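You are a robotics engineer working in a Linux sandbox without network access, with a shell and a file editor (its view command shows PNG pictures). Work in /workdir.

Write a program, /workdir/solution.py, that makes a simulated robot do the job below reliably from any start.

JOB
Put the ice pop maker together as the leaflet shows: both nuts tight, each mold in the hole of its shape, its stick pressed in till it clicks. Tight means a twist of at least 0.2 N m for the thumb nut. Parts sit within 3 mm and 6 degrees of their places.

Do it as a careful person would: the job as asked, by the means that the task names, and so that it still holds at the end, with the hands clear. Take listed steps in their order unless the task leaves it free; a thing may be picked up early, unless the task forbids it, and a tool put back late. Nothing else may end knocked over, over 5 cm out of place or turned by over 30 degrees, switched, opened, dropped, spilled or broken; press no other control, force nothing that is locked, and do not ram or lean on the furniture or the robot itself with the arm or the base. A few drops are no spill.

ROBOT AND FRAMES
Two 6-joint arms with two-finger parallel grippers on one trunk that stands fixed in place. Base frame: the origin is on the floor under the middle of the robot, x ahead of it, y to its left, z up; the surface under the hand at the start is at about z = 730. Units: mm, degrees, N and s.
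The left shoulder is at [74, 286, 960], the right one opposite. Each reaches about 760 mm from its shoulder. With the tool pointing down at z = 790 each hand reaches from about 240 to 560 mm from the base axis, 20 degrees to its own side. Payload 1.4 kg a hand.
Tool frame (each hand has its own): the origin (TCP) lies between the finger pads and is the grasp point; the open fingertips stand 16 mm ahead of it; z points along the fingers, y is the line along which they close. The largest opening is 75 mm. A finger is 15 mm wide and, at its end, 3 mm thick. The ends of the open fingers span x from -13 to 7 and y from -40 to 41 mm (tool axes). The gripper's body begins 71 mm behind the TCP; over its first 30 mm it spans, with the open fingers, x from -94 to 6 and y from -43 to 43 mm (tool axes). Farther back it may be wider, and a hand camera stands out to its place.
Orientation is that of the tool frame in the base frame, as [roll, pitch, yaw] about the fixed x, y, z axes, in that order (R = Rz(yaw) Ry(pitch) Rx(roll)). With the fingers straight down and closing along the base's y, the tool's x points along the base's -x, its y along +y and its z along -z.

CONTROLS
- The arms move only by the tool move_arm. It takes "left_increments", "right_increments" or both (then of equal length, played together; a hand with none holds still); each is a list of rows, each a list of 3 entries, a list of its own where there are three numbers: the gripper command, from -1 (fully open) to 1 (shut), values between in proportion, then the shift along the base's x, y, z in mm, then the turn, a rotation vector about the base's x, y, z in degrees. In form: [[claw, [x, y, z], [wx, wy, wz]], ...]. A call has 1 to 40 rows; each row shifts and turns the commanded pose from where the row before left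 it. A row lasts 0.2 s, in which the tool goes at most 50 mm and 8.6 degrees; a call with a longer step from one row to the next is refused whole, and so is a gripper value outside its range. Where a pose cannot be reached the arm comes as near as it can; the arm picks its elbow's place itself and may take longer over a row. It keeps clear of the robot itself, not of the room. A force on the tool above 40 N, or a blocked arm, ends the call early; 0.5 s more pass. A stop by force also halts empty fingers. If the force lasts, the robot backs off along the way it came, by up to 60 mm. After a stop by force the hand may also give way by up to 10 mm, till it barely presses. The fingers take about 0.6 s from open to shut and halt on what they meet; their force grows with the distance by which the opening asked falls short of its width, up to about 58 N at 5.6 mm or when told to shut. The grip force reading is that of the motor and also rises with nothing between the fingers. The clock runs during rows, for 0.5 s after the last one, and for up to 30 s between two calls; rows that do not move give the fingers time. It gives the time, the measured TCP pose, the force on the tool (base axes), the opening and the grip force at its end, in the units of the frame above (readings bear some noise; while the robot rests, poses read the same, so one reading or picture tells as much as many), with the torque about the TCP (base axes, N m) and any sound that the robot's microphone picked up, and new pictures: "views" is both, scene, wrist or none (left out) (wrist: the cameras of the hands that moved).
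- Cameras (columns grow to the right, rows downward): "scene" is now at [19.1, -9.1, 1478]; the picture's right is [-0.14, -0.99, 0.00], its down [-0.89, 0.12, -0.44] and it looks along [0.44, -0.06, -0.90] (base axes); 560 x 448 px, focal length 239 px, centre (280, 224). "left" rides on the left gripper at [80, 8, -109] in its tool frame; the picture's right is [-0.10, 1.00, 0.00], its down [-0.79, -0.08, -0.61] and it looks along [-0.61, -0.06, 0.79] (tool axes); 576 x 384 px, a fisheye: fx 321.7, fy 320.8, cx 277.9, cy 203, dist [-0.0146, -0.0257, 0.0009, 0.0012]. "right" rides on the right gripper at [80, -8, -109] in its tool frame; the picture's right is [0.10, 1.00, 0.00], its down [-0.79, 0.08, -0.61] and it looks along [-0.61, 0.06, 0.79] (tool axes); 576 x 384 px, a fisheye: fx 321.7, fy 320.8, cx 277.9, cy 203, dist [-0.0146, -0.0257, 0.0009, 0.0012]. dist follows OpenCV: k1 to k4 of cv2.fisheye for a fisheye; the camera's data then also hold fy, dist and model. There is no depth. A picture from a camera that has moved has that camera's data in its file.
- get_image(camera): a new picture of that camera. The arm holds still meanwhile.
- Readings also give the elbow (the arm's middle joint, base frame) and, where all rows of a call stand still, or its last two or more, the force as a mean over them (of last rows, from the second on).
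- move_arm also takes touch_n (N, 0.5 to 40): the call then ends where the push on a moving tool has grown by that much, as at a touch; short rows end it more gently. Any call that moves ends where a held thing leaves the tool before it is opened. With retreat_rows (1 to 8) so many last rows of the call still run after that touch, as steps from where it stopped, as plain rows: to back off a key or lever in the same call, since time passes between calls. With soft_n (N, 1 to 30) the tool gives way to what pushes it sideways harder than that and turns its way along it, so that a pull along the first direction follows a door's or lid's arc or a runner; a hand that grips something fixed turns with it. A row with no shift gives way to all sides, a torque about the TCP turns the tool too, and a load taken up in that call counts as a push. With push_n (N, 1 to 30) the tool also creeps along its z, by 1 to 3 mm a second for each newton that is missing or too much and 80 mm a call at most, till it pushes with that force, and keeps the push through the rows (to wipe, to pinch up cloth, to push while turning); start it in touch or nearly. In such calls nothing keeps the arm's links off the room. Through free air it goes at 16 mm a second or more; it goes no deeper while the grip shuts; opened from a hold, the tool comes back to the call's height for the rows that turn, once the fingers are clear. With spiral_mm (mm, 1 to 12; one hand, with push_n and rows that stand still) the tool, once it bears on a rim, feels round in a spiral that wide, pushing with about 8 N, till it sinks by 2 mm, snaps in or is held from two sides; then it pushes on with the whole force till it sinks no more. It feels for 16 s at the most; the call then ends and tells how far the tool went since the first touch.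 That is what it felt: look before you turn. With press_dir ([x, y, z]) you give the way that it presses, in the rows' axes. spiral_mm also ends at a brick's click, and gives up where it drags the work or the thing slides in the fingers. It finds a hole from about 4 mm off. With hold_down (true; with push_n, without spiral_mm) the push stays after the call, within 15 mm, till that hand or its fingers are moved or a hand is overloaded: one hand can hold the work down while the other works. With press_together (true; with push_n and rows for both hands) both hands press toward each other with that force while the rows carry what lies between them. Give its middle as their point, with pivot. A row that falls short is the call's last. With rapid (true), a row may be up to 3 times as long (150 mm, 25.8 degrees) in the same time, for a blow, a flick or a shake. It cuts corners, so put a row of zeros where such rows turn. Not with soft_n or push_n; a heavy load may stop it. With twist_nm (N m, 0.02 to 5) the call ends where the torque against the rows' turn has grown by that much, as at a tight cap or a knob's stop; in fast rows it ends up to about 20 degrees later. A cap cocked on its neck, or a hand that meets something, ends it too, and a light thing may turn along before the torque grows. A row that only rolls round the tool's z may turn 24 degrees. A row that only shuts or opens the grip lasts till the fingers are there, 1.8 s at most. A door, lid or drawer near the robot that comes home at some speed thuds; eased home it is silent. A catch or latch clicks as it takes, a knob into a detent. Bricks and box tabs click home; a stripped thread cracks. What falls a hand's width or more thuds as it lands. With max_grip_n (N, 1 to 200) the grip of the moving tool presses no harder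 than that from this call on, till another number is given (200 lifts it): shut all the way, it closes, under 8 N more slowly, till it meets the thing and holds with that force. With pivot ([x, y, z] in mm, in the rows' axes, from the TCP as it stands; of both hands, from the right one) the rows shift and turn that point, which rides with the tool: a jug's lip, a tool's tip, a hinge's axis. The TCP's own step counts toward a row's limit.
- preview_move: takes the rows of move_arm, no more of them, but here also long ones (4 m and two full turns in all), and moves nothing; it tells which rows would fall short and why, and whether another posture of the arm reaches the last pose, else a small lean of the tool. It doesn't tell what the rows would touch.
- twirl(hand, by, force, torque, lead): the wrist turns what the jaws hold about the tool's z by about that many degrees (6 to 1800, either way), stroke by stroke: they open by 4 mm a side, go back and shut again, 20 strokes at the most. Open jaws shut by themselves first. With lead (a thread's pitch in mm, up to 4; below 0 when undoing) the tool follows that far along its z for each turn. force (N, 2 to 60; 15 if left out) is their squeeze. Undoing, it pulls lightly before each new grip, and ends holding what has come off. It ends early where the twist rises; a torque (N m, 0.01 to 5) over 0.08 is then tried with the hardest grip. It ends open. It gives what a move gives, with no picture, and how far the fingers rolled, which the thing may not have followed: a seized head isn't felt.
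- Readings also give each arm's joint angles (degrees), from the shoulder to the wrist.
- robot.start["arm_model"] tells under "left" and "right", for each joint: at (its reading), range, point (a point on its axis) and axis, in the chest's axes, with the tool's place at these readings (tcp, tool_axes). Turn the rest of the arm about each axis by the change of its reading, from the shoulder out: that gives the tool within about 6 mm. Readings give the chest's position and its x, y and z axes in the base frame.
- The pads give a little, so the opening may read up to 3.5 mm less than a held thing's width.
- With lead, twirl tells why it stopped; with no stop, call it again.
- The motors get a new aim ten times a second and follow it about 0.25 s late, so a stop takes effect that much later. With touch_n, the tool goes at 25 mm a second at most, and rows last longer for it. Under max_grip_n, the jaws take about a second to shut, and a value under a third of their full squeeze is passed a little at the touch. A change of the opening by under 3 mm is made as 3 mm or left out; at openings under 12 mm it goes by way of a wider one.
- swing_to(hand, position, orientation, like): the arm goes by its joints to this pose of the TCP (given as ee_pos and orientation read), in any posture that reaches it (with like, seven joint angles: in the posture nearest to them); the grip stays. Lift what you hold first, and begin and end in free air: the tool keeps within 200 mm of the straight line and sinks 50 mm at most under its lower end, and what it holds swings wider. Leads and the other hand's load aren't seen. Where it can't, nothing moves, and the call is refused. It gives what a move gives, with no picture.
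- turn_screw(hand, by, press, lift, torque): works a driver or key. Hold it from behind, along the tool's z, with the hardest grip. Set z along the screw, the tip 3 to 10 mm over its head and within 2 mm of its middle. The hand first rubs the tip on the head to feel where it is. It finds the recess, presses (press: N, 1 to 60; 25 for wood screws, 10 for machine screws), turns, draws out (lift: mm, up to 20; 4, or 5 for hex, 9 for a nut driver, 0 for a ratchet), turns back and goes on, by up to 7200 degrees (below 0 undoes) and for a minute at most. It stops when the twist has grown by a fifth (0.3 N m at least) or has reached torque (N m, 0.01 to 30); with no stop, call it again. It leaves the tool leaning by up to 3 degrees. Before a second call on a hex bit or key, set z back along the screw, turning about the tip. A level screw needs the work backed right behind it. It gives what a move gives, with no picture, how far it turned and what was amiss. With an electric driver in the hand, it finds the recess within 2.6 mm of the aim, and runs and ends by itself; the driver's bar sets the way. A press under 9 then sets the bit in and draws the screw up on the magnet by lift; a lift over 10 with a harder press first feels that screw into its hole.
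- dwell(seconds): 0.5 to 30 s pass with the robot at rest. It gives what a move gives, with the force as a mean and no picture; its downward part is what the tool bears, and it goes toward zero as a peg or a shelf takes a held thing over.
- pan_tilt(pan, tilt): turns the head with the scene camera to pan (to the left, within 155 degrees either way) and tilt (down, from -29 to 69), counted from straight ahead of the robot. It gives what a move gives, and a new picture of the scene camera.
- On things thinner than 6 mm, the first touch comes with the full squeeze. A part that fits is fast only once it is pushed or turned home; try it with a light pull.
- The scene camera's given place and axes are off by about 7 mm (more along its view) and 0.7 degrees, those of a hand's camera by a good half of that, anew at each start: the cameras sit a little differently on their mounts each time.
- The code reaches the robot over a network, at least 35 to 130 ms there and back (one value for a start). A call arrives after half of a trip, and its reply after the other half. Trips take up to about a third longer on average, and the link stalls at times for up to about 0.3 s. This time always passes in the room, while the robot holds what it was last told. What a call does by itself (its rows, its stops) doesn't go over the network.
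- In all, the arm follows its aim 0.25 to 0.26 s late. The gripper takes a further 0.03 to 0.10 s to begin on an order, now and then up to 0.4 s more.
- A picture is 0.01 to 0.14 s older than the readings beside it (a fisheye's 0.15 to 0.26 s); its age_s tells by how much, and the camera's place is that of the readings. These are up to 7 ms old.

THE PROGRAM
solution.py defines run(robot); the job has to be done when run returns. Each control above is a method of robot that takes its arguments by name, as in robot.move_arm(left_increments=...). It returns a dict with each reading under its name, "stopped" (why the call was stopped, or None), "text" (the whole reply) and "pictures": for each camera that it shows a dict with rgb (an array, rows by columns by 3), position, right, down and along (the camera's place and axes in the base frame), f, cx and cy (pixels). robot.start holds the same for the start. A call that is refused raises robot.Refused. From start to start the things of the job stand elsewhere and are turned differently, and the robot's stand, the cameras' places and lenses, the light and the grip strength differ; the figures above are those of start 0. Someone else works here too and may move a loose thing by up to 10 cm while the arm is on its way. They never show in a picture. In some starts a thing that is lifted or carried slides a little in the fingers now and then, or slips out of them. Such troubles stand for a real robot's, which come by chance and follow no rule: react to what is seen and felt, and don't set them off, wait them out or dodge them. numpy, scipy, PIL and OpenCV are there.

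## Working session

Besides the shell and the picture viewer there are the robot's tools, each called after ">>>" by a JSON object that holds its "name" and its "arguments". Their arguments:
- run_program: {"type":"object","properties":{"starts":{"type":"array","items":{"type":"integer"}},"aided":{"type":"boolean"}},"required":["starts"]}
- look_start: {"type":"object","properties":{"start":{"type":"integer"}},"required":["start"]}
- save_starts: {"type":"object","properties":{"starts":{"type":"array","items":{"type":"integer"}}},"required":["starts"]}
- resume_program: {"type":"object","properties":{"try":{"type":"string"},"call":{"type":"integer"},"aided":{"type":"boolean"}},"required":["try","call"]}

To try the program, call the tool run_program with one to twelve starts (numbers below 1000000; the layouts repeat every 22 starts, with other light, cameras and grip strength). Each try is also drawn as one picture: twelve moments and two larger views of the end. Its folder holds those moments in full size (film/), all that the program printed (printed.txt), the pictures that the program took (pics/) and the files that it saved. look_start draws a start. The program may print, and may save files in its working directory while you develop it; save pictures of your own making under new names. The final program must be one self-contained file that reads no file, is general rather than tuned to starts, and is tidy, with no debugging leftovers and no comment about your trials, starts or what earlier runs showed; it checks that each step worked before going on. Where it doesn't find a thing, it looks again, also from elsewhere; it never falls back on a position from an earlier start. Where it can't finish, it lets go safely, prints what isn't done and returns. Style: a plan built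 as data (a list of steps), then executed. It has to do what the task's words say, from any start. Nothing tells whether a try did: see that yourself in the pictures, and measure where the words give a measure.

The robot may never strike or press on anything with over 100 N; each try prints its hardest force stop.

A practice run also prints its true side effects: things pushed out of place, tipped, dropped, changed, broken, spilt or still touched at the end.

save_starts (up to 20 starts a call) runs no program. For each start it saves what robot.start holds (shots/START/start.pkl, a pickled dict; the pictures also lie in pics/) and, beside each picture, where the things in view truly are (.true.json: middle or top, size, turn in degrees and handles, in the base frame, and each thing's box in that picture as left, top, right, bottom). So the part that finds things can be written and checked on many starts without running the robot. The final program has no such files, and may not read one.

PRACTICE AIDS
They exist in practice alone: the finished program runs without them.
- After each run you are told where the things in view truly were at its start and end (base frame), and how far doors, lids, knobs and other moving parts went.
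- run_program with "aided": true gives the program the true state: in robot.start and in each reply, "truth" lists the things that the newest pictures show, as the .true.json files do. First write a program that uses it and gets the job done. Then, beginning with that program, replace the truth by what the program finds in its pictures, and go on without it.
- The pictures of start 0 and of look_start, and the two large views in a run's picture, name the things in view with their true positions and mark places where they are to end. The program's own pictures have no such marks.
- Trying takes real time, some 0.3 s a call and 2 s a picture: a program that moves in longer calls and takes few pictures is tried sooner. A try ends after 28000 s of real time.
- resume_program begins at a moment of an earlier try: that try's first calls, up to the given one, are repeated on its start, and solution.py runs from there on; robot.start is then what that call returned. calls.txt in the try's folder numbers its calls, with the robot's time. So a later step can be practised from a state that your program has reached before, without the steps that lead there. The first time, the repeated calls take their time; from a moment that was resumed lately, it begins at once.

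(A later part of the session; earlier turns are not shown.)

```bash
cd /workdir; cat src/c_camera.py src/d_world.py | head -c 29500
```

```text
# ------------------------------------------------------------------ pictures and edges

# For each colour: a feature that is high on it (u and v are red less green and green less blue,
# as shares of their sum), the least value that it has on the thing, and its least drop at the outline.
COLOURS = {
    "red": (lambda u, v, light: u - 0.6 * abs(v), 0.12, 0.08),
    "green": (lambda u, v, light: np.minimum(-u, v), 0.06, 0.07),
    "yellow": (lambda u, v, light: v - 0.3 * u.clip(0) + 2 * (u + 0.02).clip(None, 0), 0.165, 0.06),
    "blue": (lambda u, v, light: 0.6 * u.clip(None, 0) - v, 0.06, 0.04),
    "sky": (lambda u, v, light: -u - 2 * v.clip(0), 0.06, 0.05),
    "white": (lambda u, v, light: 0.3 * np.minimum(light, 0.35) - abs(u) - 0.4 * abs(v), 0.048, 0.022),
    "wood": (lambda u, v, light: v - 0.5 * abs(u) + 0.04 * light, 0.068, 0.03),
    "dark": (lambda u, v, light: -0.4 * light - abs(u) - abs(v), -0.26, 0.06),
}
FAR = 1e5


def feature(colour, rgb):
    red, green, blue = np.moveaxis(rgb, -1, 0)
    total = red + green + blue + 12
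    return COLOURS[colour][0]((red - green) / total, (green - blue) / total, total / 777)


def ramp(value, low, high):
    return np.clip((value - low) / (high - low), 0, 1)


def sample(image, pixels, how=cv2.INTER_LINEAR):
    """The image's values at an array of pixels (rows x columns x 2)."""
    return cv2.remap(image, pixels.astype(np.float32), None, how, borderMode=cv2.BORDER_REPLICATE)


class Picture:
    """A picture with its lens; T is the camera's pose."""

    def __init__(self, name, data):
        self.name, self.rgb = name, data["rgb"].astype(np.float32)
        self.focal = np.array([data["f"], data.get("fy", data["f"])])
        self.middle = np.array([data["cx"], data["cy"]])
        self.lens = data.get("dist")
        self.size = np.array(self.rgb.shape[1::-1])
        R = Rotation.from_matrix(np.c_[data["right"], data["down"], data["along"]]).as_matrix()
        self.told = self.T = pose(R, data["position"])
        self.cover = np.full(self.rgb.shape[:2], FAR, np.float32)

    def bent(self, a):
        k, square = self.lens, a * a
        return a * (1 + square * (k[0] + square * (k[1] + square * (k[2] + square * k[3]))))

    def pixels(self, points):
        p = (points - self.T[:3, 3]) @ self.T[:3, :3]
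        if self.lens is None:
            return p[..., :2] / np.maximum(p[..., 2:], 1) * self.focal + self.middle
        off = np.hypot(p[..., 0], p[..., 1]) + 1e-9
        scale = self.bent(np.minimum(np.arctan2(off, p[..., 2]), 1.5)) / off
        return p[..., :2] * scale[..., None] * self.focal + self.middle

    def rays(self, pixels):
        flat = (pixels - self.middle) / self.focal
        if self.lens is None:
            return unit(np.c_[flat, np.ones(len(flat))]) @ self.T[:3, :3].T
        a = off = norm(flat) + 1e-9
        for _ in range(8):
            a = a + off - self.bent(a)
        return np.c_[flat * (np.sin(a) / off)[:, None], np.cos(a)] @ self.T[:3, :3].T

    def at_height(self, pixels, z):
        rays = self.rays(pixels)
        return self.T[:3, 3] + rays * ((z - self.T[2, 3]) / np.minimum(rays[:, 2], -1e-3))[:, None]

    def hide(self, clouds, margin):
        """Notes that convex pieces of the robot, each a cloud of points, hide what lies behind them."""
        for cloud in clouds:
            cloud = cloud[unit(cloud - self.T[:3, 3]) @ self.T[:3, 2] > 0.1]
            if len(cloud) > 2:
                outline = cv2.convexHull(self.pixels(cloud).clip(-2000, 2000).round().astype(np.int32))
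                mask = cv2.fillConvexPoly(np.zeros(self.cover.shape, np.uint8), outline, 1)
                mask = cv2.polylines(mask, [outline], True, 1, 2 * margin) > 0
                self.cover[mask] = np.minimum(self.cover[mask], norm(cloud - self.T[:3, 3]).min())

    def shows(self, pixels, distances):
        """Whether what lies that far off at these pixels is in the picture and not behind the robot."""
        inside = ((pixels > 4) & (pixels < self.size - 5)).all(-1)
        if self.lens is not None:
            inside &= norm((pixels - self.middle) / self.focal) < 0.98
        whole = np.clip(pixels + 0.5, 0, self.size - 1).astype(int)
        return inside & (self.cover[whole[..., 1], whole[..., 0]] > distances)


def depth_of(shape, T, eye, rays):
    """How far rays from the eye go before they meet a shape at pose T."""
    depth = np.full(len(rays), np.inf)
    to_centre = apply(T, shape.centre) - eye
    near = to_centre @ to_centre - (rays @ to_centre) ** 2 < (shape.radius + 1) ** 2
    if near.any():
        depth[near] = shape.depth(apply(invert(T), eye), rays[near] @ T[:3, :3])
    return depth


class Edges:
    """The edges of a shape that a picture should show: outlines, and borders of lit top faces."""

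    def __init__(self, picture, shape, T, others):
        self.picture, self.shape = picture, shape
        eye = picture.T[:3, 3]
        to_eye = apply(invert(T), eye) - shape.points
        front_a, front_b = (to_eye * shape.faces_a).sum(1) > 0, (to_eye * shape.faces_b).sum(1) > 0
        up_a, up_b = shape.faces_a @ T[2, :3], shape.faces_b @ T[2, :3]
        outline = front_a != front_b
        lit = (np.maximum(up_a * front_a, up_b * front_b) > 0.8) & (abs(up_a - up_b) > 0.6)
        i = np.flatnonzero(outline | lit)
        points = apply(T, shape.points[i])
        shown = picture.shows(picture.pixels(points), norm(points - eye))
        i, points = i[shown], points[shown]
        distance, rays = norm(points - eye), unit(points - eye)
        darker = (shape.faces_a[i] - shape.faces_b[i]) * np.sign(up_b - up_a)[i, None]
        away = np.where(outline[i, None], shape.faces_a[i] + shape.faces_b[i], darker) @ T[:3, :3].T
        across = np.cross(rays, shape.tangents[i] @ T[:3, :3].T)
        spacing = norm(across) * shape.shares[i] * shape.step * picture.focal[0] / distance
        across = unit(across) * np.sign((across * away).sum(1))[:, None]
        outer = unit(rays + across * 2.5 / picture.focal[0])
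        seen = depth_of(shape, T, eye, rays) > distance - 1.5
        behind = depth_of(shape, T, eye, outer)
        alike = np.isfinite(behind)
        for other, T_other in others:
            j = np.flatnonzero(seen)
            both = depth_of(other, T_other, eye, np.vstack([rays[j], outer[j]])).reshape(2, -1)
            seen[j] = (both[0] > distance[j] - 1.5) & (both[1] > distance[j] - 8)
            alike[j] = np.where(both[1] < behind[j], other.colour == shape.colour, alike[j])
            behind[j] = np.minimum(behind[j], both[1])
        by_colour = outline[i] & ~alike
        self.index, self.by_colour = i, by_colour
        self.across, self.weights = across @ T[:3, :3], np.minimum(spacing / 4, 1.0)
        self.keep(seen & (by_colour | lit[i]))

    def keep(self, which):
        self.index, self.by_colour = self.index[which], self.by_colour[which]
        self.across, self.weights = self.across[which], self.weights[which]

    def search(self, T, covariance, limit):
        """Looks across each edge for steps of the right kind, as far as the pose is in doubt."""
        picture, shape = self.picture, self.shape
        points = apply(T, shape.points[self.index])
        pixels = picture.pixels(points)
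        slopes = np.stack([picture.pixels(points + 0.01 * axis) - pixels for axis in (X, Y, Z)], 2) / 0.01
        along = unit((slopes @ (shape.tangents[self.index] @ T[:3, :3].T)[..., None])[..., 0])
        normal = along[:, ::-1] * (1, -1)
        normal *= np.sign((normal * (slopes @ (self.across @ T[:3, :3].T)[..., None])[..., 0]).sum(1))[:, None]
        slopes = (normal[..., None] * slopes).sum(1)
        J = self.jacobian = np.c_[slopes, np.cross(points - apply(T, shape.centre), slopes) * RAD, self.by_colour]
        self.reach = math.ceil(np.clip(2.2 * np.sqrt(np.percentile((J @ covariance * J).sum(1), 90)), 3, limit))
        offsets = np.arange(-self.reach - 2.5, self.reach + 2.6, 0.5)
        line = pixels[:, None] + normal[:, None] * offsets[:, None]
        rgb = sum(sample(picture.rgb, line + along[:, None] * aside, cv2.INTER_CUBIC) for aside in (-1.2, 0, 1.2)) / 3
        rgb = rgb.clip(0)
        step = rgb[:, 5:-3] - rgb[:, 3:-5]
        strength = np.where(self.by_colour[:, None], norm(step), -step.sum(2) / math.sqrt(3))
        value, (least, drop) = feature(shape.colour, rgb), COLOURS[shape.colour][1:]
        inside, outside = value[:, 1:-9], value[:, 9:-1]
        gate = np.where(self.by_colour[:, None], ramp(inside - outside, drop / 2, drop), 1.0)
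        gate *= ramp(np.maximum(inside, value[:, 3:-7]), least - drop / 2, least)
        gate *= picture.shows(line[:, 5:-5], norm(points - picture.T[:3, 3])[:, None])
        before, peak, after = strength[:, :-2], strength[:, 1:-1], strength[:, 2:]
        top = (peak > before) & (peak >= after)
        self.found = offsets[5:-5] + top * 0.25 * (before - after) / np.minimum(before - 2 * peak + after, -1e-6)
        self.trust = top * gate * ramp(peak, 3, 12) * (1 + peak / 30)
        best = np.argsort(-self.trust, axis=1)[:, :6]
        self.found, self.trust = np.take_along_axis(self.found, best, 1), np.take_along_axis(self.trust, best, 1)

    def match(self, expected, spread):
        """Where each edge most likely lies, given where it is expected, and its weight."""
        odds = self.trust * np.exp(-0.5 * ((self.found - expected[:, None]) / spread) ** 2)
        total = odds.sum(1) + 1e-9
        return (odds * self.found).sum(1) / total, self.weights * total / (total + 0.25)
# ------------------------------------------------------------------ the estimate of arms and things

LEVEL = np.array([1, 1, 0, 0, 0, 1.0])
BALL = unit(block((-1, 0, 1), (-1, 0, 1), (-1, 0, 1))[np.arange(27) != 13])


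def read_pose(reply, hand):
    R = Rotation.from_euler("xyz", reply[hand + "_orientation"], degrees=True).as_matrix()
    return pose(R, reply[hand + "_ee_pos"])


@functools.lru_cache(maxsize=None)
def clouds(shape):
    return [np.vstack([solid.corners, solid.skin(60)[0]]) for solid in shape.solids]


class Arm:
    """An arm's readings, and the errors that lie between them and the truth."""

    FOOT, ZERO, MOUNT, FLEX, PLAY, DRIFT = (slice(6 * k, 6 * k + 6) for k in range(6))
    TYPICAL = np.r_[np.zeros(18), 0, 0.04, 0.03, 0.28, 0.35, 0, 0.135, 0.17, 0.17, 0.14, 0.18, 0.05, np.zeros(6)]
    SPREAD = np.r_[9, 9, 9, 0.7, 0.7, 0.7, 1, 1.2, 1.2, 3, 3, 3, 3, 3, 3, 0.4, 0.4, 0.4,
                   0, 0.015, 0.02, 0.12, 0.2, 0, 0.04, 0.08, 0.08, 0.06, 0.06, 0.04, 0.04, 0.03, 0.04, 0.07, 0.07, 0.07]
    BENDING = np.array([0.15, 0.15, 0.2, 0.35, 0.35, 0.35])
    MASSES = np.array([1.4, 1.0, 0.45, 0.4, 0.7])

    def __init__(self, hand, first, reply):
        self.hand, self.slot = hand, np.arange(first, first + 36)
        self.errors = self.TYPICAL.copy()
        self.q, self.slack = joints(hand, read_pose(reply, hand))[0], np.zeros(6)
        self.load, self.span = None, 0.0
        self.read(reply)

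    def read(self, reply):
        """Takes a reply's readings; returns how far the joints went."""
        self.reading, self.opening = read_pose(reply, self.hand), reply[self.hand + "_gripper_width"]
        travel = joints(self.hand, self.reading)[0] - self.q
        self.q, self.slack = self.q + travel, np.clip(self.slack + travel / 0.135, -1, 1)
        return norm(travel)

    def strains(self, q, slack):
        """The torque of gravity on each joint, and the side of its play at which the joint rests."""
        T, points, axes = links(self.hand, q)
        centres = np.vstack([(points[1:5] + points[2:]) / 2, apply(T, (-40, 0, -90))])
        weights = np.triu(np.tile(self.MASSES, (6, 1)), -1) * 9.81e-3
        arms = weights @ centres - weights.sum(1)[:, None] * points
        torques = axes[:, 1] * arms[:, 0] - axes[:, 0] * arms[:, 1]
        side = np.tanh(torques / 0.1)
        return torques, side - (1 - abs(side)) * slack

    def bias(self, q, slack):
        torques, side = self.strains(q, slack)
        e = self.errors
        return e[self.ZERO] + e[self.DRIFT] + e[self.FLEX] * torques + e[self.PLAY] * side

    @property
    def foot(self):
        return twist(self.errors[self.FOOT], ARM_FOOT[self.hand])

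    def true(self, q, slack):
        return self.foot @ links(self.hand, q + self.bias(q, slack))[0]

    @property
    def T(self):
        return self.true(self.q, self.slack)

    def nearly(self, q):
        """The tool's true poses at some joint readings, near enough for planning."""
        return self.foot @ links(self.hand, q + self.offset)[0]

    def balls(self, q):
        return apply(self.foot, arm_balls(self.hand, q + self.offset).reshape(-1, 3)).reshape(*q.shape[:-1], -1, 3)

    @property
    def offset(self):
        return self.bias(self.q, self.slack)

    def solve(self, T):
        """The joint readings, near enough for planning, at which the tool is truly at T, and their room."""
        q, room = joints(self.hand, invert(self.foot) @ T)
        q = q - self.offset
        return q, np.minimum(room, np.minimum(q - JOINT_RANGE[:, 0], JOINT_RANGE[:, 1] - q).min(-1))

    def reading_for(self, T):
        """What the arm will read when its tool has gone from here to the true pose T."""
        true = joints(self.hand, invert(self.foot) @ T)[0]
        way = true - self.q - self.bias(self.q, self.slack)
        slack = np.clip(self.slack + way / 0.06, -1, 1)
        return links(self.hand, true - self.bias(self.q + way, slack))[0]

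    def jacobian(self, about):
        """How the errors shift and turn the tool, about a point."""
        _, points, axes = links(self.hand, self.q + self.errors[self.ZERO])
        each = np.c_[np.cross(axes, about - points) * RAD, axes].T
        torques, side = self.strains(self.q, self.slack)
        return np.hstack([carried(ARM_FOOT[self.hand], about), each, np.zeros((6, 6)), each * torques, each * side, each])

    def fingers(self):
        return [(FINGERS[side], self.T @ pose(at=Y * side * self.opening / 2)) for side in (1, -1)]


class Body:
    """A thing at pose T. While a hand holds it, grip is its pose in the tool's frame.

    Evidence is how much of its edges the last pictures should show, support the share that they did show.
    Once it is built in, home names its place.
    """

    def __init__(self, kind, slot):
        self.kind, self.shape, self.slot = kind, SHAPES[kind], slot
        self.T, self.arm, self.grip = np.eye(4), None, None
        self.support = self.evidence = self.bore = 0.0
        self.doubted, self.clicked, self.home = False, False, None

    @property
    def centre(self):
        return apply(self.T, self.shape.centre)

    @property
    def merit(self):
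        return self.evidence * (self.support - 0.3)


class World:
    """Arms, scene camera and things, with the covariance of their errors (a Kalman filter)."""

    CAMERA = np.arange(72, 78)

    def __init__(self, reply):
        self.arms = {hand: Arm(hand, 36 * k, reply) for k, hand in enumerate(HANDS)}
        self.scene, self.bodies = np.zeros(6), []
        self.table, self.floor = np.array([[150.0, -700], [800, 700]]), TABLE
        self.casts = {name: [] for name in ("scene", *HANDS)}
        self.P = np.diag(np.r_[Arm.SPREAD, Arm.SPREAD, 5, 5, 8, 0.7, 0.7, 0.7] ** 2)
        self.add("platform", np.eye(4), np.array([1, 1, 2, 0.1, 0.1, 0.1]))

    def read(self, reply):
        for arm in self.arms.values():
            kept, i = math.exp(-arm.read(reply) / 20), arm.slot[Arm.DRIFT]
            arm.errors[Arm.DRIFT] *= kept
            self.P[i] *= kept
            self.P[:, i] *= kept
            self.P[i, i] += (1 - kept ** 2) * Arm.SPREAD[Arm.DRIFT] ** 2
        self.refresh()

    def refresh(self):
        for body in self.bodies:
            if body.arm:
                body.T = body.arm.T @ body.grip

    def all(self, kind):
        return [body for body in self.bodies if kind in body.kind]

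    def one(self, kind):
        return next(iter(self.all(kind)), None)

    def add(self, kind, T, spread):
        body = Body(kind, len(self.P) + np.arange(6))
        self.P = np.pad(self.P, (0, 6))
        self.bodies.append(body)
        self.put(body, T, spread)
        return body

    def remove(self, body):
        kept = np.setdiff1d(np.arange(len(self.P)), body.slot)
        self.P = self.P[np.ix_(kept, kept)]
        self.bodies.remove(body)
        for other in self.bodies:
            other.slot = np.searchsorted(kept, other.slot)

    def put(self, body, T, spread, arm=None, axes=np.eye(3), about=None):
        """Starts a thing's estimate anew, at rest or in an arm's hand."""
        if body.arm and body.arm.load is body:
            body.arm.load = None
        body.T, body.arm = T, arm
        if arm:
            body.grip, arm.load, arm.span = invert(arm.T) @ T, body, arm.opening
        self.P[body.slot] = self.P[:, body.slot] = 0
        self.loosen([body], spread, axes, about)

    def pass_to(self, body, arm):
        """Notes that a thing rides with an arm from now on, or with none."""
        before = self.jacobian(body, body.centre)
        if body.arm and body.arm.load is body:
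            body.arm.load = None
        body.arm = arm
        if arm:
            body.grip, arm.load, arm.span = invert(arm.T) @ body.T, body, arm.opening
        after, G = self.jacobian(body, body.centre), np.eye(len(self.P))
        G[body.slot] += np.linalg.solve(after[:, body.slot], before - after)
        self.P = G @ self.P @ G.T

    def tie(self, body, T, holder, spread, axes, about):
        """Takes in that an arm or a thing keeps a thing at T, give or take spread along and about some axes."""
        H = self.jacobian(body, about)
        if isinstance(holder, Arm):
            H[:, holder.slot] -= holder.jacobian(about)
        else:
            H -= self.jacobian(holder, about)
        way = T @ invert(body.T)
        self.learn(in_axes(axes.T) @ H, in_axes(axes.T) @ np.r_[apply(way, about) - about, turn_of(way[:3, :3])], spread)

    def jolt(self, arm):
        """Allows that an arm bends under a load, or springs back from one."""
        i = arm.slot[Arm.DRIFT]
        self.P[i, i] += Arm.BENDING ** 2

    def loosen(self, bodies, spread, axes=np.eye(3), about=None):
        """Allows that things may have shifted and turned together by about that much."""
        G = np.zeros((len(self.P), 6))
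        for body in bodies:
            lever = carried(bodies[0].centre if about is None else about, body.centre)
            G[body.slot] = in_axes(body.T[:3, :3].T) @ lever @ in_axes(axes) * spread
        self.P += G @ G.T

    def jacobian(self, body, about):
        """How the errors shift and turn a thing, about a point."""
        H = np.zeros((6, len(self.P)))
        H[:, body.slot] = carried(body.centre, about) @ in_axes(body.T[:3, :3])
        if body.arm:
            H[:, body.arm.slot] = body.arm.jacobian(about)
        return H

    def camera_jacobian(self, picture, about, moving=True):
        H, arm = np.zeros((6, len(self.P))), self.arms.get(picture.name)
        if arm and moving:
            H[:, arm.slot] = arm.jacobian(about)
        slot = arm.slot[Arm.MOUNT] if arm else self.CAMERA
        H[:, slot] = carried(picture.T[:3, 3], about) @ in_axes(picture.T[:3, :3])
        return H

    def correct(self, change):
        for arm in self.arms.values():
            arm.errors += change[arm.slot]
        self.scene += change[self.CAMERA]
        for body in self.bodies:
            own = twist(change[body.slot], body.shape.centre)
            body.T = body.T @ own
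            if body.arm:
                body.grip = body.grip @ own
        self.refresh()

    def learn(self, H, surprise, noise):
        """Takes in that H times the errors is known to be surprise, give or take noise."""
        gain = np.linalg.solve(H @ self.P @ H.T + np.diag(np.square(noise)), H @ self.P).T
        self.correct(gain @ surprise)
        self.P -= gain @ H @ self.P

    def picture(self, name, data):
        """A picture just taken, with the robot's own parts in it marked."""
        picture = Picture(name, data)
        if name in self.arms:
            arm = self.arms[name]
            picture.q, picture.slack, picture.tool = arm.q, arm.slack, arm.T
            picture.mount = invert(arm.reading) @ picture.told
        self.aim(picture)
        self.mask(picture)
        self.balance(picture)
        return picture

    def balance(self, picture):
        """Takes a camera's colour cast out, going by the robot's own grey parts."""
        if picture.name in self.arms:
            patch = block((7,), np.linspace(8, 13, 5), np.linspace(-50, -28, 12))
            fingers = zip(self.arms[picture.name].fingers(), (1, -1))
            grey = np.vstack([apply(T, patch * (1, side, 1)) for (_, T), side in fingers])
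        else:
            grey = block(np.linspace(60, 140, 8), np.linspace(-200, 200, 30), (859,))
        colours = sample(picture.rgb, picture.pixels(grey)[None])[0]
        self.casts[picture.name].append(np.median(colours / (colours.mean(1, keepdims=True) + 1e-3), 0))
        picture.rgb /= np.median(self.casts[picture.name], 0).clip(0.85, 1.15).astype(np.float32)

    def aim(self, picture):
        arm = self.arms.get(picture.name)
        if arm:
            picture.T = arm.true(picture.q, picture.slack) @ picture.mount @ twist(arm.errors[Arm.MOUNT])
        else:
            picture.T = picture.told @ twist(self.scene)

    def mask(self, picture):
        picture.cover[:] = FAR
        for arm in self.arms.values():
            own = arm.hand == picture.name
            pieces = arm.fingers() + [(PALM, arm.T), (CAMERA, arm.T)][:1 if own else 2]
            picture.hide([apply(T, cloud) for shape, T in pieces for cloud in clouds(shape)], 2 if own else 3)
            if not own:
                picture.hide([centre + BALL * ARM_BALL for centre in arm.balls(arm.q)], 3)

    def sights(self, pictures, bodies, current, with_fingers):
        """For each thing in each picture: the thing, its edges, its pose, and how the errors move it there."""
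        for picture in pictures:
            self.aim(picture)
            for body in bodies:
                others = [(other.shape, other.T) for other in self.bodies if other is not body]
                edges = Edges(picture, body.shape, body.T, others)
                if edges.weights.sum() > 4:
                    H = self.jacobian(body, body.centre)
                    yield body, edges, body.T, H - self.camera_jacobian(picture, body.centre) * current
            if with_fingers and picture.name in self.arms:
                for shape, T in self.arms[picture.name].fingers():
                    bare = copy.copy(picture)
                    bare.cover = np.full_like(picture.cover, FAR)
                    edges = Edges(bare, shape, T, [])
                    edges.keep(edges.by_colour & (shape.points[edges.index, 2] > -25))
                    yield None, edges, T, -self.camera_jacobian(picture, apply(T, shape.centre), moving=False)

    def fit(self, pictures, bodies=None, current=True, with_fingers=False):
        """Refines the estimate by the edges in pictures; those that are not current leave the arms alone."""
        bodies = [body for body in self.bodies if body.kind != "leaflet"] if bodies is None else bodies
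        total, limit, absent = np.zeros(len(self.P)), 40.0, []
        for body in bodies:
            body.support = body.evidence = 0.0
        for _ in range(6):
            sights = [sight for sight in self.sights(pictures, bodies, current, with_fingers) if sight[0] not in absent]
            if not sights:
                self.correct(-total)
                return
            H = np.vstack([np.vstack([sight[3], np.zeros(len(self.P))]) for sight in sights])
            own = [0.12] * 6 if current else [0.6, 0.6, 0.6, 0.3, 0.3, 0.3]
            noise = np.ravel([own + [0.7 if body and body.arm else 0.2] for body, *_ in sights])
            S = H @ self.P @ H.T + np.diag(noise ** 2)
            blocks = [slice(7 * k, 7 * k + 7) for k in range(len(sights))]
            for (_, edges, T, _), k in zip(sights, blocks):
                edges.search(T, S[k, k], limit)
            pull, strength, supports = anneal([sight[1] for sight in sights], blocks, S, H @ total)
            change = self.P @ H.T @ pull - total
            self.correct(change)
            total += change
            moved = max(abs(sight[1].jacobian @ (H[k] @ change)).max() for sight, k in zip(sights, blocks))
            for body in set(sight[0] for sight in sights) - {None}:
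                mine = np.array([each for sight, each in zip(sights, supports) if sight[0] is body])
                body.support, body.evidence = mine[:, 0].sum() / mine[:, 1].sum(), mine[:, 1].sum()
            unseen = [body for body in bodies if body not in absent and body.evidence and body.support < 0.3]
            if limit < 40:
                absent += unseen
            if moved < 1.5 and not unseen:
                break
            limit = float(np.clip(moved, 3, limit / 2))
        self.P -= self.P @ H.T @ np.linalg.solve(np.eye(len(S)) + strength @ S, strength) @ H @ self.P
        self.P = (self.P + self.P.T) / 2
        for picture in pictures:
            self.aim(picture)

    def refit(self, pictures, body, margin=1.3):
        """Seeks the edges of a thing at rest farther off, and takes what is found if it matches clearly better."""
        part, start, P = body.kind in PARTS, body.T, self.P.copy()
        best = margin * max(body.merit, 0.1 * body.evidence), start, body.support, body.evidence, P
        trials = [start] if part else list(shifted(start, block((0, -35, 35), (0, -25, 25), (0,))))
        if body.kind == "nut":  # Its outline is much the same from all sides.
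            leans = np.vstack([rot(Z, range(0, 360, step)) @ rot(Y, lean) for lean, step in ((0, 360), (26, 60), (90, 45))])
            leans[leans[:, :, 2] @ start[:3, 2] < -0.5] *= (1, -1, -1)
            trials += list(pose(leans, body.centre - leans @ body.shape.centre))
        for T in trials:
            self.P = P.copy()
            self.put(body, T, np.array([4, 4, 2, 4, 4, 6] if part else [12, 12, 0.5, 0.1, 0.1, 3]))
            self.fit(pictures, [body], current=False)
            if body.support > 0.55 and body.merit > best[0]:
                best = body.merit, body.T, body.support, body.evidence, self.P
        _, body.T, body.support, body.evidence, self.P = best
        body.bore *= max(start[:3, 2] @ body.T[:3, 2], 0)

    def built(self):
        return [body for body in self.bodies if body.home]

    def shake(self, amount=1.0):
        """Allows that the assembly has slid on the table, and rocked on its stands."""
        base, built = self.one("base"), self.built()
        self.loosen([base] + built, amount * np.array([1, 1, 0.05, 0.02, 0.02, 0.5]))
        self.loosen(built, amount * np.array([0.4, 0.4, 0.15, 0.5, 0.2, 0.1]), base.T[:3, :3], base.centre)
        for body in built:
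            self.loosen([body], np.full(6, 0.15 * math.sqrt(amount)))

    def visible(self, picture, points):
        eye = picture.T[:3, 3]
        distances, rays = norm(points - eye), unit(points - eye)
        seen = picture.shows(picture.pixels(points), distances)
        for body in self.bodies:
            seen &= depth_of(body.shape, body.T, eye, rays) > distances - 1.5
        return seen

    def coloured(self, picture, body):
        """The share of a thing's visible side that has its colour in a picture."""
        points = apply(body.T, body.shape.skin(120)[0])
        points = points[self.visible(picture, points)]
        if len(points) < 12:
            return 1.0
        least, drop = COLOURS[body.shape.colour][1:]
        values = feature(body.shape.colour, sample(picture.rgb, picture.pixels(points)[None]))
        return (values > least - drop / 3).mean()

    def watch(self, pictures):
        """Follows things that have shifted a little, and casts doubt on those that are gone."""
        for _ in range(2):
            evidence = sum(body.evidence for body in self.built())
            if evidence > 60 and sum(body.support * body.evidence for body in self.built()) < 0.5 * evidence:
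                self.shake(6)
                self.fit(pictures, [self.one("base")] + self.built())
        for body in self.bodies:
            part = body.kind in PARTS
            if body.kind in FIXTURES or body.evidence < (25 if part else 150) or body.support > 0.35:
                continue
            if not body.arm:
                self.refit(pictures, body)
            if part and body.support < 0.3 and (body.evidence > 45 or body.arm):
                body.doubted |= min(self.coloured(picture, body) for picture in pictures) < 0.6
            body.doubted |= body.support < 0.15 and not part

    def turn_up(self, pictures, nut):
        """Turns a nut's model over if the pictures show its bore on top; tells whether it did."""
        for picture in pictures:
            eye = apply(invert(nut.T), picture.T[:3, 3])
            under = eye[2] < NUT_TOP / 2
            height = 0 if under else NUT_TOP
            points = apply(nut.T, np.vstack([ring(2 * r, 2 * r, r, height) for r in (1, 3, 8)]))
            pixels_a_mm = abs(eye[2] - height) / (eye @ eye) * picture.focal[0]
            if pixels_a_mm > 0.35 and self.visible(picture, points).all():
                mi
```

```bash
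cd /workdir; cat src/c_camera.py src/d_world.py | tail -c +29501; cat src/e_find.py src/f_space.py
```

```text
ddle, inner, outer = sample(picture.rgb, picture.pixels(points)[None])[0, :, 2].reshape(3, -1)
                dark = min(middle.min(), inner.min()) < 0.62 * np.median(outer)
                nut.bore += pixels_a_mm * (3 if dark else -1) * (1 if under else -1)
        if nut.bore < 0:
            self.put(nut, nut.T @ pose(rot(X, 180), NUT_TOP * Z), np.array([1, 1, 1, 2, 2, 2.0]))
            nut.bore *= -1
            return True
        return False


def anneal(all_edges, blocks, S, already):
    """Matches edges ever more strictly. S is the covariance of their shifts, already what was applied."""
    shift, strength, drive = np.zeros(len(S)), np.zeros_like(S), np.zeros(len(S))
    for share in np.linspace(0, 1, 9):
        supports = []
        for edges, k in zip(all_edges, blocks):
            J, spread = edges.jacobian, (0.55 * edges.reach) ** (1 - share) * 0.7 ** share
            found, weights = edges.match(J @ shift[k], spread)
            supports.append((weights.sum(), edges.weights.sum()))
            weights = weights * ramp(weights.sum() / edges.weights.sum(), 0.15, 0.5) / spread ** 2
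            strength[k, k] = J.T @ (J * weights[:, None])
            drive[k] = J.T @ (weights * found) + strength[k, k] @ already[k]
        pull = np.linalg.solve(np.eye(len(S)) + strength @ S, drive)
        shift = S @ pull - already
    return pull, strength, supports
# ------------------------------------------------------------------ finding things

CHANCE = np.random.default_rng(0)
VIVID = ("red", "green", "yellow", "blue")
LEANS = {"stick": (0, 104, 116), "mold": (0, 83, 180), "stand": (0, 90), "nut": (0, 90), "plate": (0,)}


def family(kind):
    return kind.split()[-1]


def spun(T, changes, about):
    """Poses that are shifted and turned in the base's axes, each about a point of its own frame."""
    R = Rotation.from_rotvec(changes[:, 3:], degrees=True).as_matrix() @ T[..., :3, :3]
    return pose(R, apply(T, about) + changes[:, :3] - R @ about)


class Sheet:
    """A picture, and what the known things explain of it."""

    def __init__(self, picture, table):
        self.picture = picture
        height, width = picture.cover.shape
        pixels = np.mgrid[0:width:2, 0:height:2].T.reshape(-1, 2) + 0.5
        self.rays, self.size = picture.rays(pixels), (width, height)
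        self.depth, self.owner = np.full(len(pixels), FAR), np.full(len(pixels), "", object)
        self.open = picture.shows(np.mgrid[0:width, 0:height].T, 0)
        ground = picture.at_height(pixels, TABLE)
        self.off_table = self.whole(((ground[:, :2] < table[0]) | (ground[:, :2] > table[1])).any(1))
        self.pixel_area = self.whole(norm(ground - picture.T[:3, 3]) / picture.focal[0]) ** 2
        smooth = cv2.GaussianBlur(picture.rgb, (0, 0), 0.7)
        above = {colour: feature(colour, smooth) - least for colour, (_, least, _) in COLOURS.items()}
        if picture.name == "scene":
            brown = (self.off_table == 0) & self.open & (smooth[..., 0] > 1.3 * smooth[..., 2])
            above["wood"] -= np.median(above["wood"][brown]) + 0.022 if brown.any() else 0
        self.looks = {colour: ramp(above[colour], -drop / 3, drop / 3).astype(np.float32)
                      for colour, (_, _, drop) in COLOURS.items()}
        self.looks["sky"] *= 1 - self.looks["blue"]
        self.looks["wood"] *= 1 - np.maximum(self.looks["yellow"], self.looks["green"])

    def whole(self, coarse):
        coarse = coarse.reshape(self.size[1] // 2, -1).astype(np.float32)
        return cv2.resize(coarse, self.size, interpolation=cv2.INTER_NEAREST)

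    def paint(self, shape, T):
        depth = depth_of(shape, T, self.picture.T[:3, 3], self.rays)
        self.owner[depth < self.depth] = shape.colour
        self.depth = np.minimum(self.depth, depth)

    def tune(self, kind):
        """Rates each pixel for a thing of that kind: +1 if it calls for one, -1 if it rules one out."""
        colour = SHAPES[kind].colour
        hiding = VIVID + ("white",) * (colour == "wood")
        unexplained = {each: self.looks[each] * (1 - cv2.dilate(self.whole(self.owner == each), np.ones((5, 5))))
                       for each in (colour, *hiding)}
        other = np.max([unexplained[each] * (each != colour) for each in unexplained], 0)
        if kind == "stand":
            patches = cv2.connectedComponents((unexplained[colour] * self.open > 0.3).astype(np.uint8))[1]
            areas = np.bincount(patches.ravel(), (self.pixel_area * (1 + 20 * self.off_table)).ravel())
            unexplained[colour] *= areas[patches] < 20000
        elif colour == "white":
            unexplained[colour] *= 1 - self.off_table * (self.whole(self.owner == "") > 0)
        self.rating = (unexplained[colour] - (1 - self.looks[colour]) * (1 - other)) * self.open
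        self.layers = np.dstack([self.rating, np.minimum(self.whole(self.depth) + 5, self.picture.cover)])

    def rate(self, points):
        """The rating at points (rows x columns x 3), zero where they are hidden."""
        layers = sample(self.layers, self.picture.pixels(points).clip(-9, 999))
        return layers[..., 0] * (layers[..., 1] > norm(points - self.picture.T[:3, 3].astype(points.dtype)))


class Finder:
    """Looks in pictures for poses at which a thing covers the pixels of its colour that nothing else explains."""

    def __init__(self, world, pictures, without=()):
        self.world, self.pictures = world, pictures
        self.sheets = [Sheet(picture, world.table) for picture in pictures]
        for body in world.bodies:
            if body not in without:
                self.paint(body)

    def paint(self, body):
        for sheet in self.sheets:
            sheet.paint(body.shape, body.T)

    def tune(self, kind):
        for sheet in self.sheets:
            sheet.tune(kind)

    def score(self, shape, poses, count=120):
        """For each pose, the area that speaks for it less that against it, and all of the area that speaks."""
        skin, normals, area = shape.skin(count)
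        poses = poses.astype(np.float32)
        points = skin.astype(np.float32) @ poses[:, :3, :3].transpose(0, 2, 1) + poses[:, None, :3, 3]
        centres = apply(poses, shape.centre)
        total, speaking = np.zeros((2, len(poses)))
        for sheet in self.sheets:
            to_eye = sheet.picture.T[:3, 3] - centres
            i = np.flatnonzero(unit(to_eye) @ sheet.picture.T[:3, 2] < -0.4)
            if len(i):
                facing = ((unit(to_eye[i])[:, None] @ poses[i, :3, :3])[:, 0] @ normals.T).clip(0)
                rating = sheet.rate(points[i]) * facing
                weight = area * np.minimum(sheet.picture.focal[0] / norm(to_eye[i]), 1) ** 2
                total[i] += weight * rating.sum(1)
                speaking[i] += weight * abs(rating).sum(1)
        sunk = np.maximum(TABLE - 3 - points[..., 2].min(1), 0)
        return total - sunk * speaking / 20, speaking

    def climb(self, shape, poses, spread, count=120, tumble=True):
        """The best pose near any of the given ones, by random steps that grow finer."""
        scores = self.score(shape, poses, count)[0]
        for kept, tries, rounds, scale in ((150, 1, 7, 1.0), (40, 3, 8, 0.7), (10, 10, 8, 0.4), (2, 40, 6, 0.2)):
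            best = np.argsort(-scores)[:kept]
            poses, scores = poses[best], scores[best]
            for _ in range(rounds):
                trial = np.repeat(poses, tries, 0)
                steps = CHANCE.normal(size=(len(trial), 6)) * spread * scale * CHANCE.uniform(0.2, 1, (len(trial), 1))
                trial = spun(trial, steps, shape.centre)
                if tumble:
                    rolls = CHANCE.uniform(0, 180, len(trial)) * (CHANCE.random(len(trial)) < 0.3)
                    trial = trial @ pose(rot(Z, rolls))
                rated = self.score(shape, trial, count)[0].reshape(-1, tries)
                pick = rated.argmax(1) + tries * np.arange(len(poses))
                better = rated.max(1) > scores
                poses[better], scores[better] = trial[pick[better]], rated.max(1)[better]
        T = poses[scores.argmax()]
        total, speaking = self.score(shape, T[None], count)
        return T, total[0], total[0] / max(speaking[0], 1)

    def level(self, kind, around, reach, turns=15):
        """A thing that lies level, within reach of the given pose."""
        self.tune(kind)
        changes = CHANCE.uniform(-1, 1, (1500, 6)) * np.r_[np.broadcast_to(reach, 2), 0, 0, 0, turns]
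        shape = SHAPES[kind]
        return self.climb(shape, spun(around, changes, shape.centre), LEVEL * (20, 20, 0, 0, 0, 4), 300, False)

    def spots(self, low, high, count, tried):
        """Points in a box, away from those tried, at which the pictures agree on an unexplained thing."""
        spots = [np.zeros((0, 3))]
        for sheet in self.sheets:
            pixels = np.argwhere(sheet.rating > 0.6)[:, ::-1]
            if len(pixels):
                pixels = pixels[CHANCE.integers(len(pixels), size=30000 // len(self.sheets))]
                spots.append(sheet.picture.at_height(pixels, CHANCE.uniform(low[2], high[2], len(pixels))))
        spots = np.vstack(spots)
        spots = spots[((spots > low) & (spots < high)).all(1)]
        for point in tried:
            spots = spots[norm(spots - point) > 40]
        if len(spots) < 10:
            return None
        votes = np.array([sheet.rate(spots[None])[0] for sheet in self.sheets])
        votes = np.minimum(votes.clip(0).sum(0), 3) + 1.5 * votes.clip(None, 0).sum(0)
        odds = np.exp(3 * (votes - votes.max()))
        return spots[CHANCE.choice(len(spots), count, p=odds / odds.sum())]

    def judge(self, kind, T):
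        """Fits a pose to the edges. Gives the pose, and a merit that is zero unless the thing is there."""
        trial = self.world.add(kind, T, np.array([2, 2, 2, 3, 3, 5.0]))
        self.world.fit(self.pictures, [trial], current=False)
        self.world.remove(trial)
        total, speaking = self.score(trial.shape, trial.T[None], 400)
        coloured = total[0] > max(0.45 * speaking[0], 100)
        outlined = kind == "stand" and trial.support > 0.52 and trial.evidence > 80 and total[0] > -0.6 * speaking[0]
        new = all(norm(body.centre - trial.centre) > 12 for body in self.world.all(kind))
        there = new and trial.support > 0.45 and trial.evidence > 14 and (coloured or outlined)
        return trial.T, max(total[0], 100) * trial.support * there

    def loose(self, kind, low, high, count=1500):
        """The best pose of a part within a box, standing or lying, and its merit."""
        shape, found, tried = SHAPES[kind], [(None, 0.0)], []
        rolls = {"round stick": (0, 45, 90, 135), "square stick": (0, 90), "plate": (0, 90)}.get(kind, (0,))
        for _ in range(3):
            spots = self.spots(low, high, count, tried)
            if spots is None or any(merit for _, merit in found):
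                break
            for lean in LEANS[family(kind)]:
                R = rot(Z, CHANCE.uniform(0, 360, count)) @ rot(Y, lean) @ rot(Z, 90 * CHANCE.integers(2, size=count))
                skin = shape.skin(120)[0][CHANCE.integers(120, size=count)]
                poses = pose(R, spots - (R @ skin[..., None])[..., 0])
                T, _, share = self.climb(shape, poses, np.array([8, 8, 8, 5, 5, 18.0]))
                tried.append(apply(T, shape.centre))
                if share > 0.3:
                    found += [self.judge(kind, T @ pose(rot(Z, roll))) for roll in rolls]
        return max(found, key=lambda each: each[1])
# ------------------------------------------------------------------ room to move

ROOMY = 30.0


def distances(shape, points, within):
    """The least distance from a shape for each row of points."""
    return shape.distance(points.reshape(-1, 3), within).reshape(len(points), -1).min(1)


def separation(a, b, relative):
    """The distance of shape a, at each of its poses in b's frame, from shape b; ROOMY at most."""
    return np.minimum(distances(b, apply(relative, a.probes), ROOMY),
                      distances(a, apply(invert(relative), b.probes), ROOMY))


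def hand_pieces(opening):
    """The pieces of a hand: shape, pose in the tool's frame, and the extra room that each is given."""
    fingers = [(FINGERS[side], pose(at=np.multiply.outer(opening, Y) * side / 2), 0) for side in (1, -1)]
    return fingers + [(PALM, np.eye(4), 3), (CAMERA, np.eye(4), 3)]


def hand_room(poses, openings, things):
    """The room between a hand at each of some poses and some shapes, each with its pose."""
    return np.min([separation(piece, shape, invert(T) @ poses @ local) - extra
                   for piece, local, extra in hand_pieces(openings) for shape, T in things], 0)


class Space:
    """What stands in the way of one arm. The other arm counts unless it is to make way."""

    def __init__(self, world, hand, without=(), alone=False):
        self.arm, self.balls, self.floor = world.arms[hand], np.zeros((0, 3)), world.floor
        self.things = [(MAST, np.eye(4))] + [
            (body.shape, body.T) for body in world.bodies
            if body not in without and body.arm is not self.arm and not (alone and body.arm)]
        if not alone:
            other = world.arms[OTHER[hand]]
            self.add_arm(other, other.T, other.opening)

    def add_arm(self, arm, T, opening):
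        self.things += [(shape, T @ local) for shape, local, _ in hand_pieces(opening)]
        self.balls = arm.balls(arm.solve(T)[0])
        return self

    def near(self, centres, radius):
        """The things that balls of that radius may come near, each with the indices of those balls."""
        for shape, T in self.things:
            local = (centres - T[:3, 3]) @ T[:3, :3]
            which = np.flatnonzero(norm(local - local.clip(shape.low, shape.high)) < radius + ROOMY)
            if len(which):
                yield shape, T, which, local[which]

    def piece_room(self, piece, poses):
        """The room that a shape has at each of some poses."""
        room = np.minimum((poses[:, 2, :3] @ piece.probes.T).min(1) + poses[:, 2, 3] - self.floor, ROOMY)
        for shape, T, which, _ in self.near(apply(poses, piece.centre), piece.radius):
            room[which] = np.minimum(room[which], separation(piece, shape, invert(T) @ poses[which]))
        return room

    def room(self, poses, opening=None, load=None):
        """The room that the arm has with its tool at each of some poses. load is a shape and its grip."""
        arm, poses = self.arm, np.asarray(poses)
        pieces = hand_pieces(arm.opening if opening is None else opening) + ([(*load, 0)] if load else [])
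        q = arm.solve(poses)[0]
        balls, close = arm.balls(q), np.flatnonzero(poses[:, 0, 3] < 330)
        others = np.concatenate([balls[:, :UPPER_BALLS], np.tile(self.balls, (len(poses), 1, 1))], 1)
        room = np.full(len(poses), ROOMY)
        for piece, local, extra in pieces:
            own = poses @ local
            to_arms = distances(piece, apply(invert(own), others), ARM_BALL + ROOMY) - ARM_BALL
            room = np.minimum(room, np.minimum(self.piece_room(piece, own) - extra, to_arms))
            if len(close):  # The arm's controller keeps clear of the platform by the readings, not by the truth.
                own = (links(arm.hand, q)[0] @ local)[close]
                room[close] = np.minimum(room[close], separation(piece, SHAPES["platform"], own) - 2 - extra)
        moving = balls[:, 4:]
        centres, ball_room = moving.reshape(-1, 3), moving[..., 2].ravel() - self.floor
        for shape, _, which, local in self.near(centres, ARM_BALL):
            ball_room[which] = np.minimum(ball_room[which], shape.distance(local, ARM_BALL + ROOMY))
        if len(self.balls):
            ball_room = np.minimum(ball_room, cdist(centres, self.balls).min(1) - ARM_BALL)
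        return np.minimum(room, ball_room.reshape(len(poses), -1).min(1) - ARM_BALL)

    def way(self, corners, load, wanted):
        """Whether the arm is free on straight lines between joint angles; near the ends it needs less room."""
        q = np.vstack([corners[:1]] + [np.linspace(a, b, 2 + int(strides(self.arm.hand, a, b) * 2.5))[1:]
                                       for a, b in zip(corners, corners[1:])])
        poses = self.arm.nearly(q)
        room = self.room(poses, load=load)
        gone = np.r_[0, np.cumsum(norm(np.diff(poses[:, :3, 3], axis=0)))]
        needed = np.minimum(np.minimum(room[0] - 1.5 + 0.1 * gone, room[-1] - 1.5 + 0.1 * (gone[-1] - gone)), wanted)
        return (room >= needed).all()

    def route(self, T, wanted=20):
        """Joint angles through which the tool gets to T without touching anything, or None."""
        arm = self.arm
        load = arm.load and (arm.load.shape, arm.load.grip)
        goal = arm.solve(T)[0]
        if self.way(np.array([arm.q, goal]), load, wanted):
            return [arm.q, goal]
        count, routes = 200, []
        ends = np.array([arm.T, T])
        rise = CHANCE.uniform(0, 1, (count, 1)) * np.maximum(1030 - ends[:, 2, 3], 90)
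        back = CHANCE.uniform(0, 1, (count, 2, 1)) ** 2 * 120 * ends[:, :3, 2]
        aside = CHANCE.normal(size=(count, 2, 3)) * CHANCE.choice((0, 0, 45), (count, 2, 1)) * (1, 1, 0)
        vias, slack = arm.solve(pose(ends[:, :3, :3], ends[:, :3, 3] + rise[..., None] * Z - back + aside))
        for k, (first, second) in enumerate(vias):
            if slack[k].min() > 0:
                routes.append([arm.q, first, second, goal])
            middle = (arm.q + goal) / 2 + CHANCE.normal(size=6) * (25, 25, 25, 30, 25, 15) * CHANCE.uniform(0.2, 1.2)
            if arm.solve(arm.nearly(middle))[1] > 3 and (abs(arm.solve(arm.nearly(middle))[0] - middle) < 1).all():
                routes += [[arm.q, middle, goal]] + [[arm.q, first, middle, second, goal]] * int(slack[k].min() > 0)
        routes.sort(key=lambda route: sum(strides(arm.hand, a, b) for a, b in zip(route, route[1:])))
        inner = np.vstack([route[1:-1] for route in routes])
        rooms = np.split(self.room(arm.nearly(inner), load=load), np.cumsum([len(route) - 2 for route in routes]))
        for route, room in zip(routes, rooms):
            if room.min() >= wanted and self.way(np.array(route), load, wanted):
                return route
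        return self.route(T, wanted / 2) if wanted > 6 else None


def strides(hand, a, b):
    """How many rows of a call the way between two sets of joint angles takes at an easy pace."""
    poses = links(hand, np.linspace(a, b, 5))[0]
    cosines = ((poses[1:, :3, :3] * poses[:-1, :3, :3]).sum((1, 2)) - 1) / 2
    return max(norm(np.diff(poses[:, :3, 3], axis=0)).max() / 9, np.arccos(cosines.clip(-1, 1)).max() / RAD / 1.8)
```

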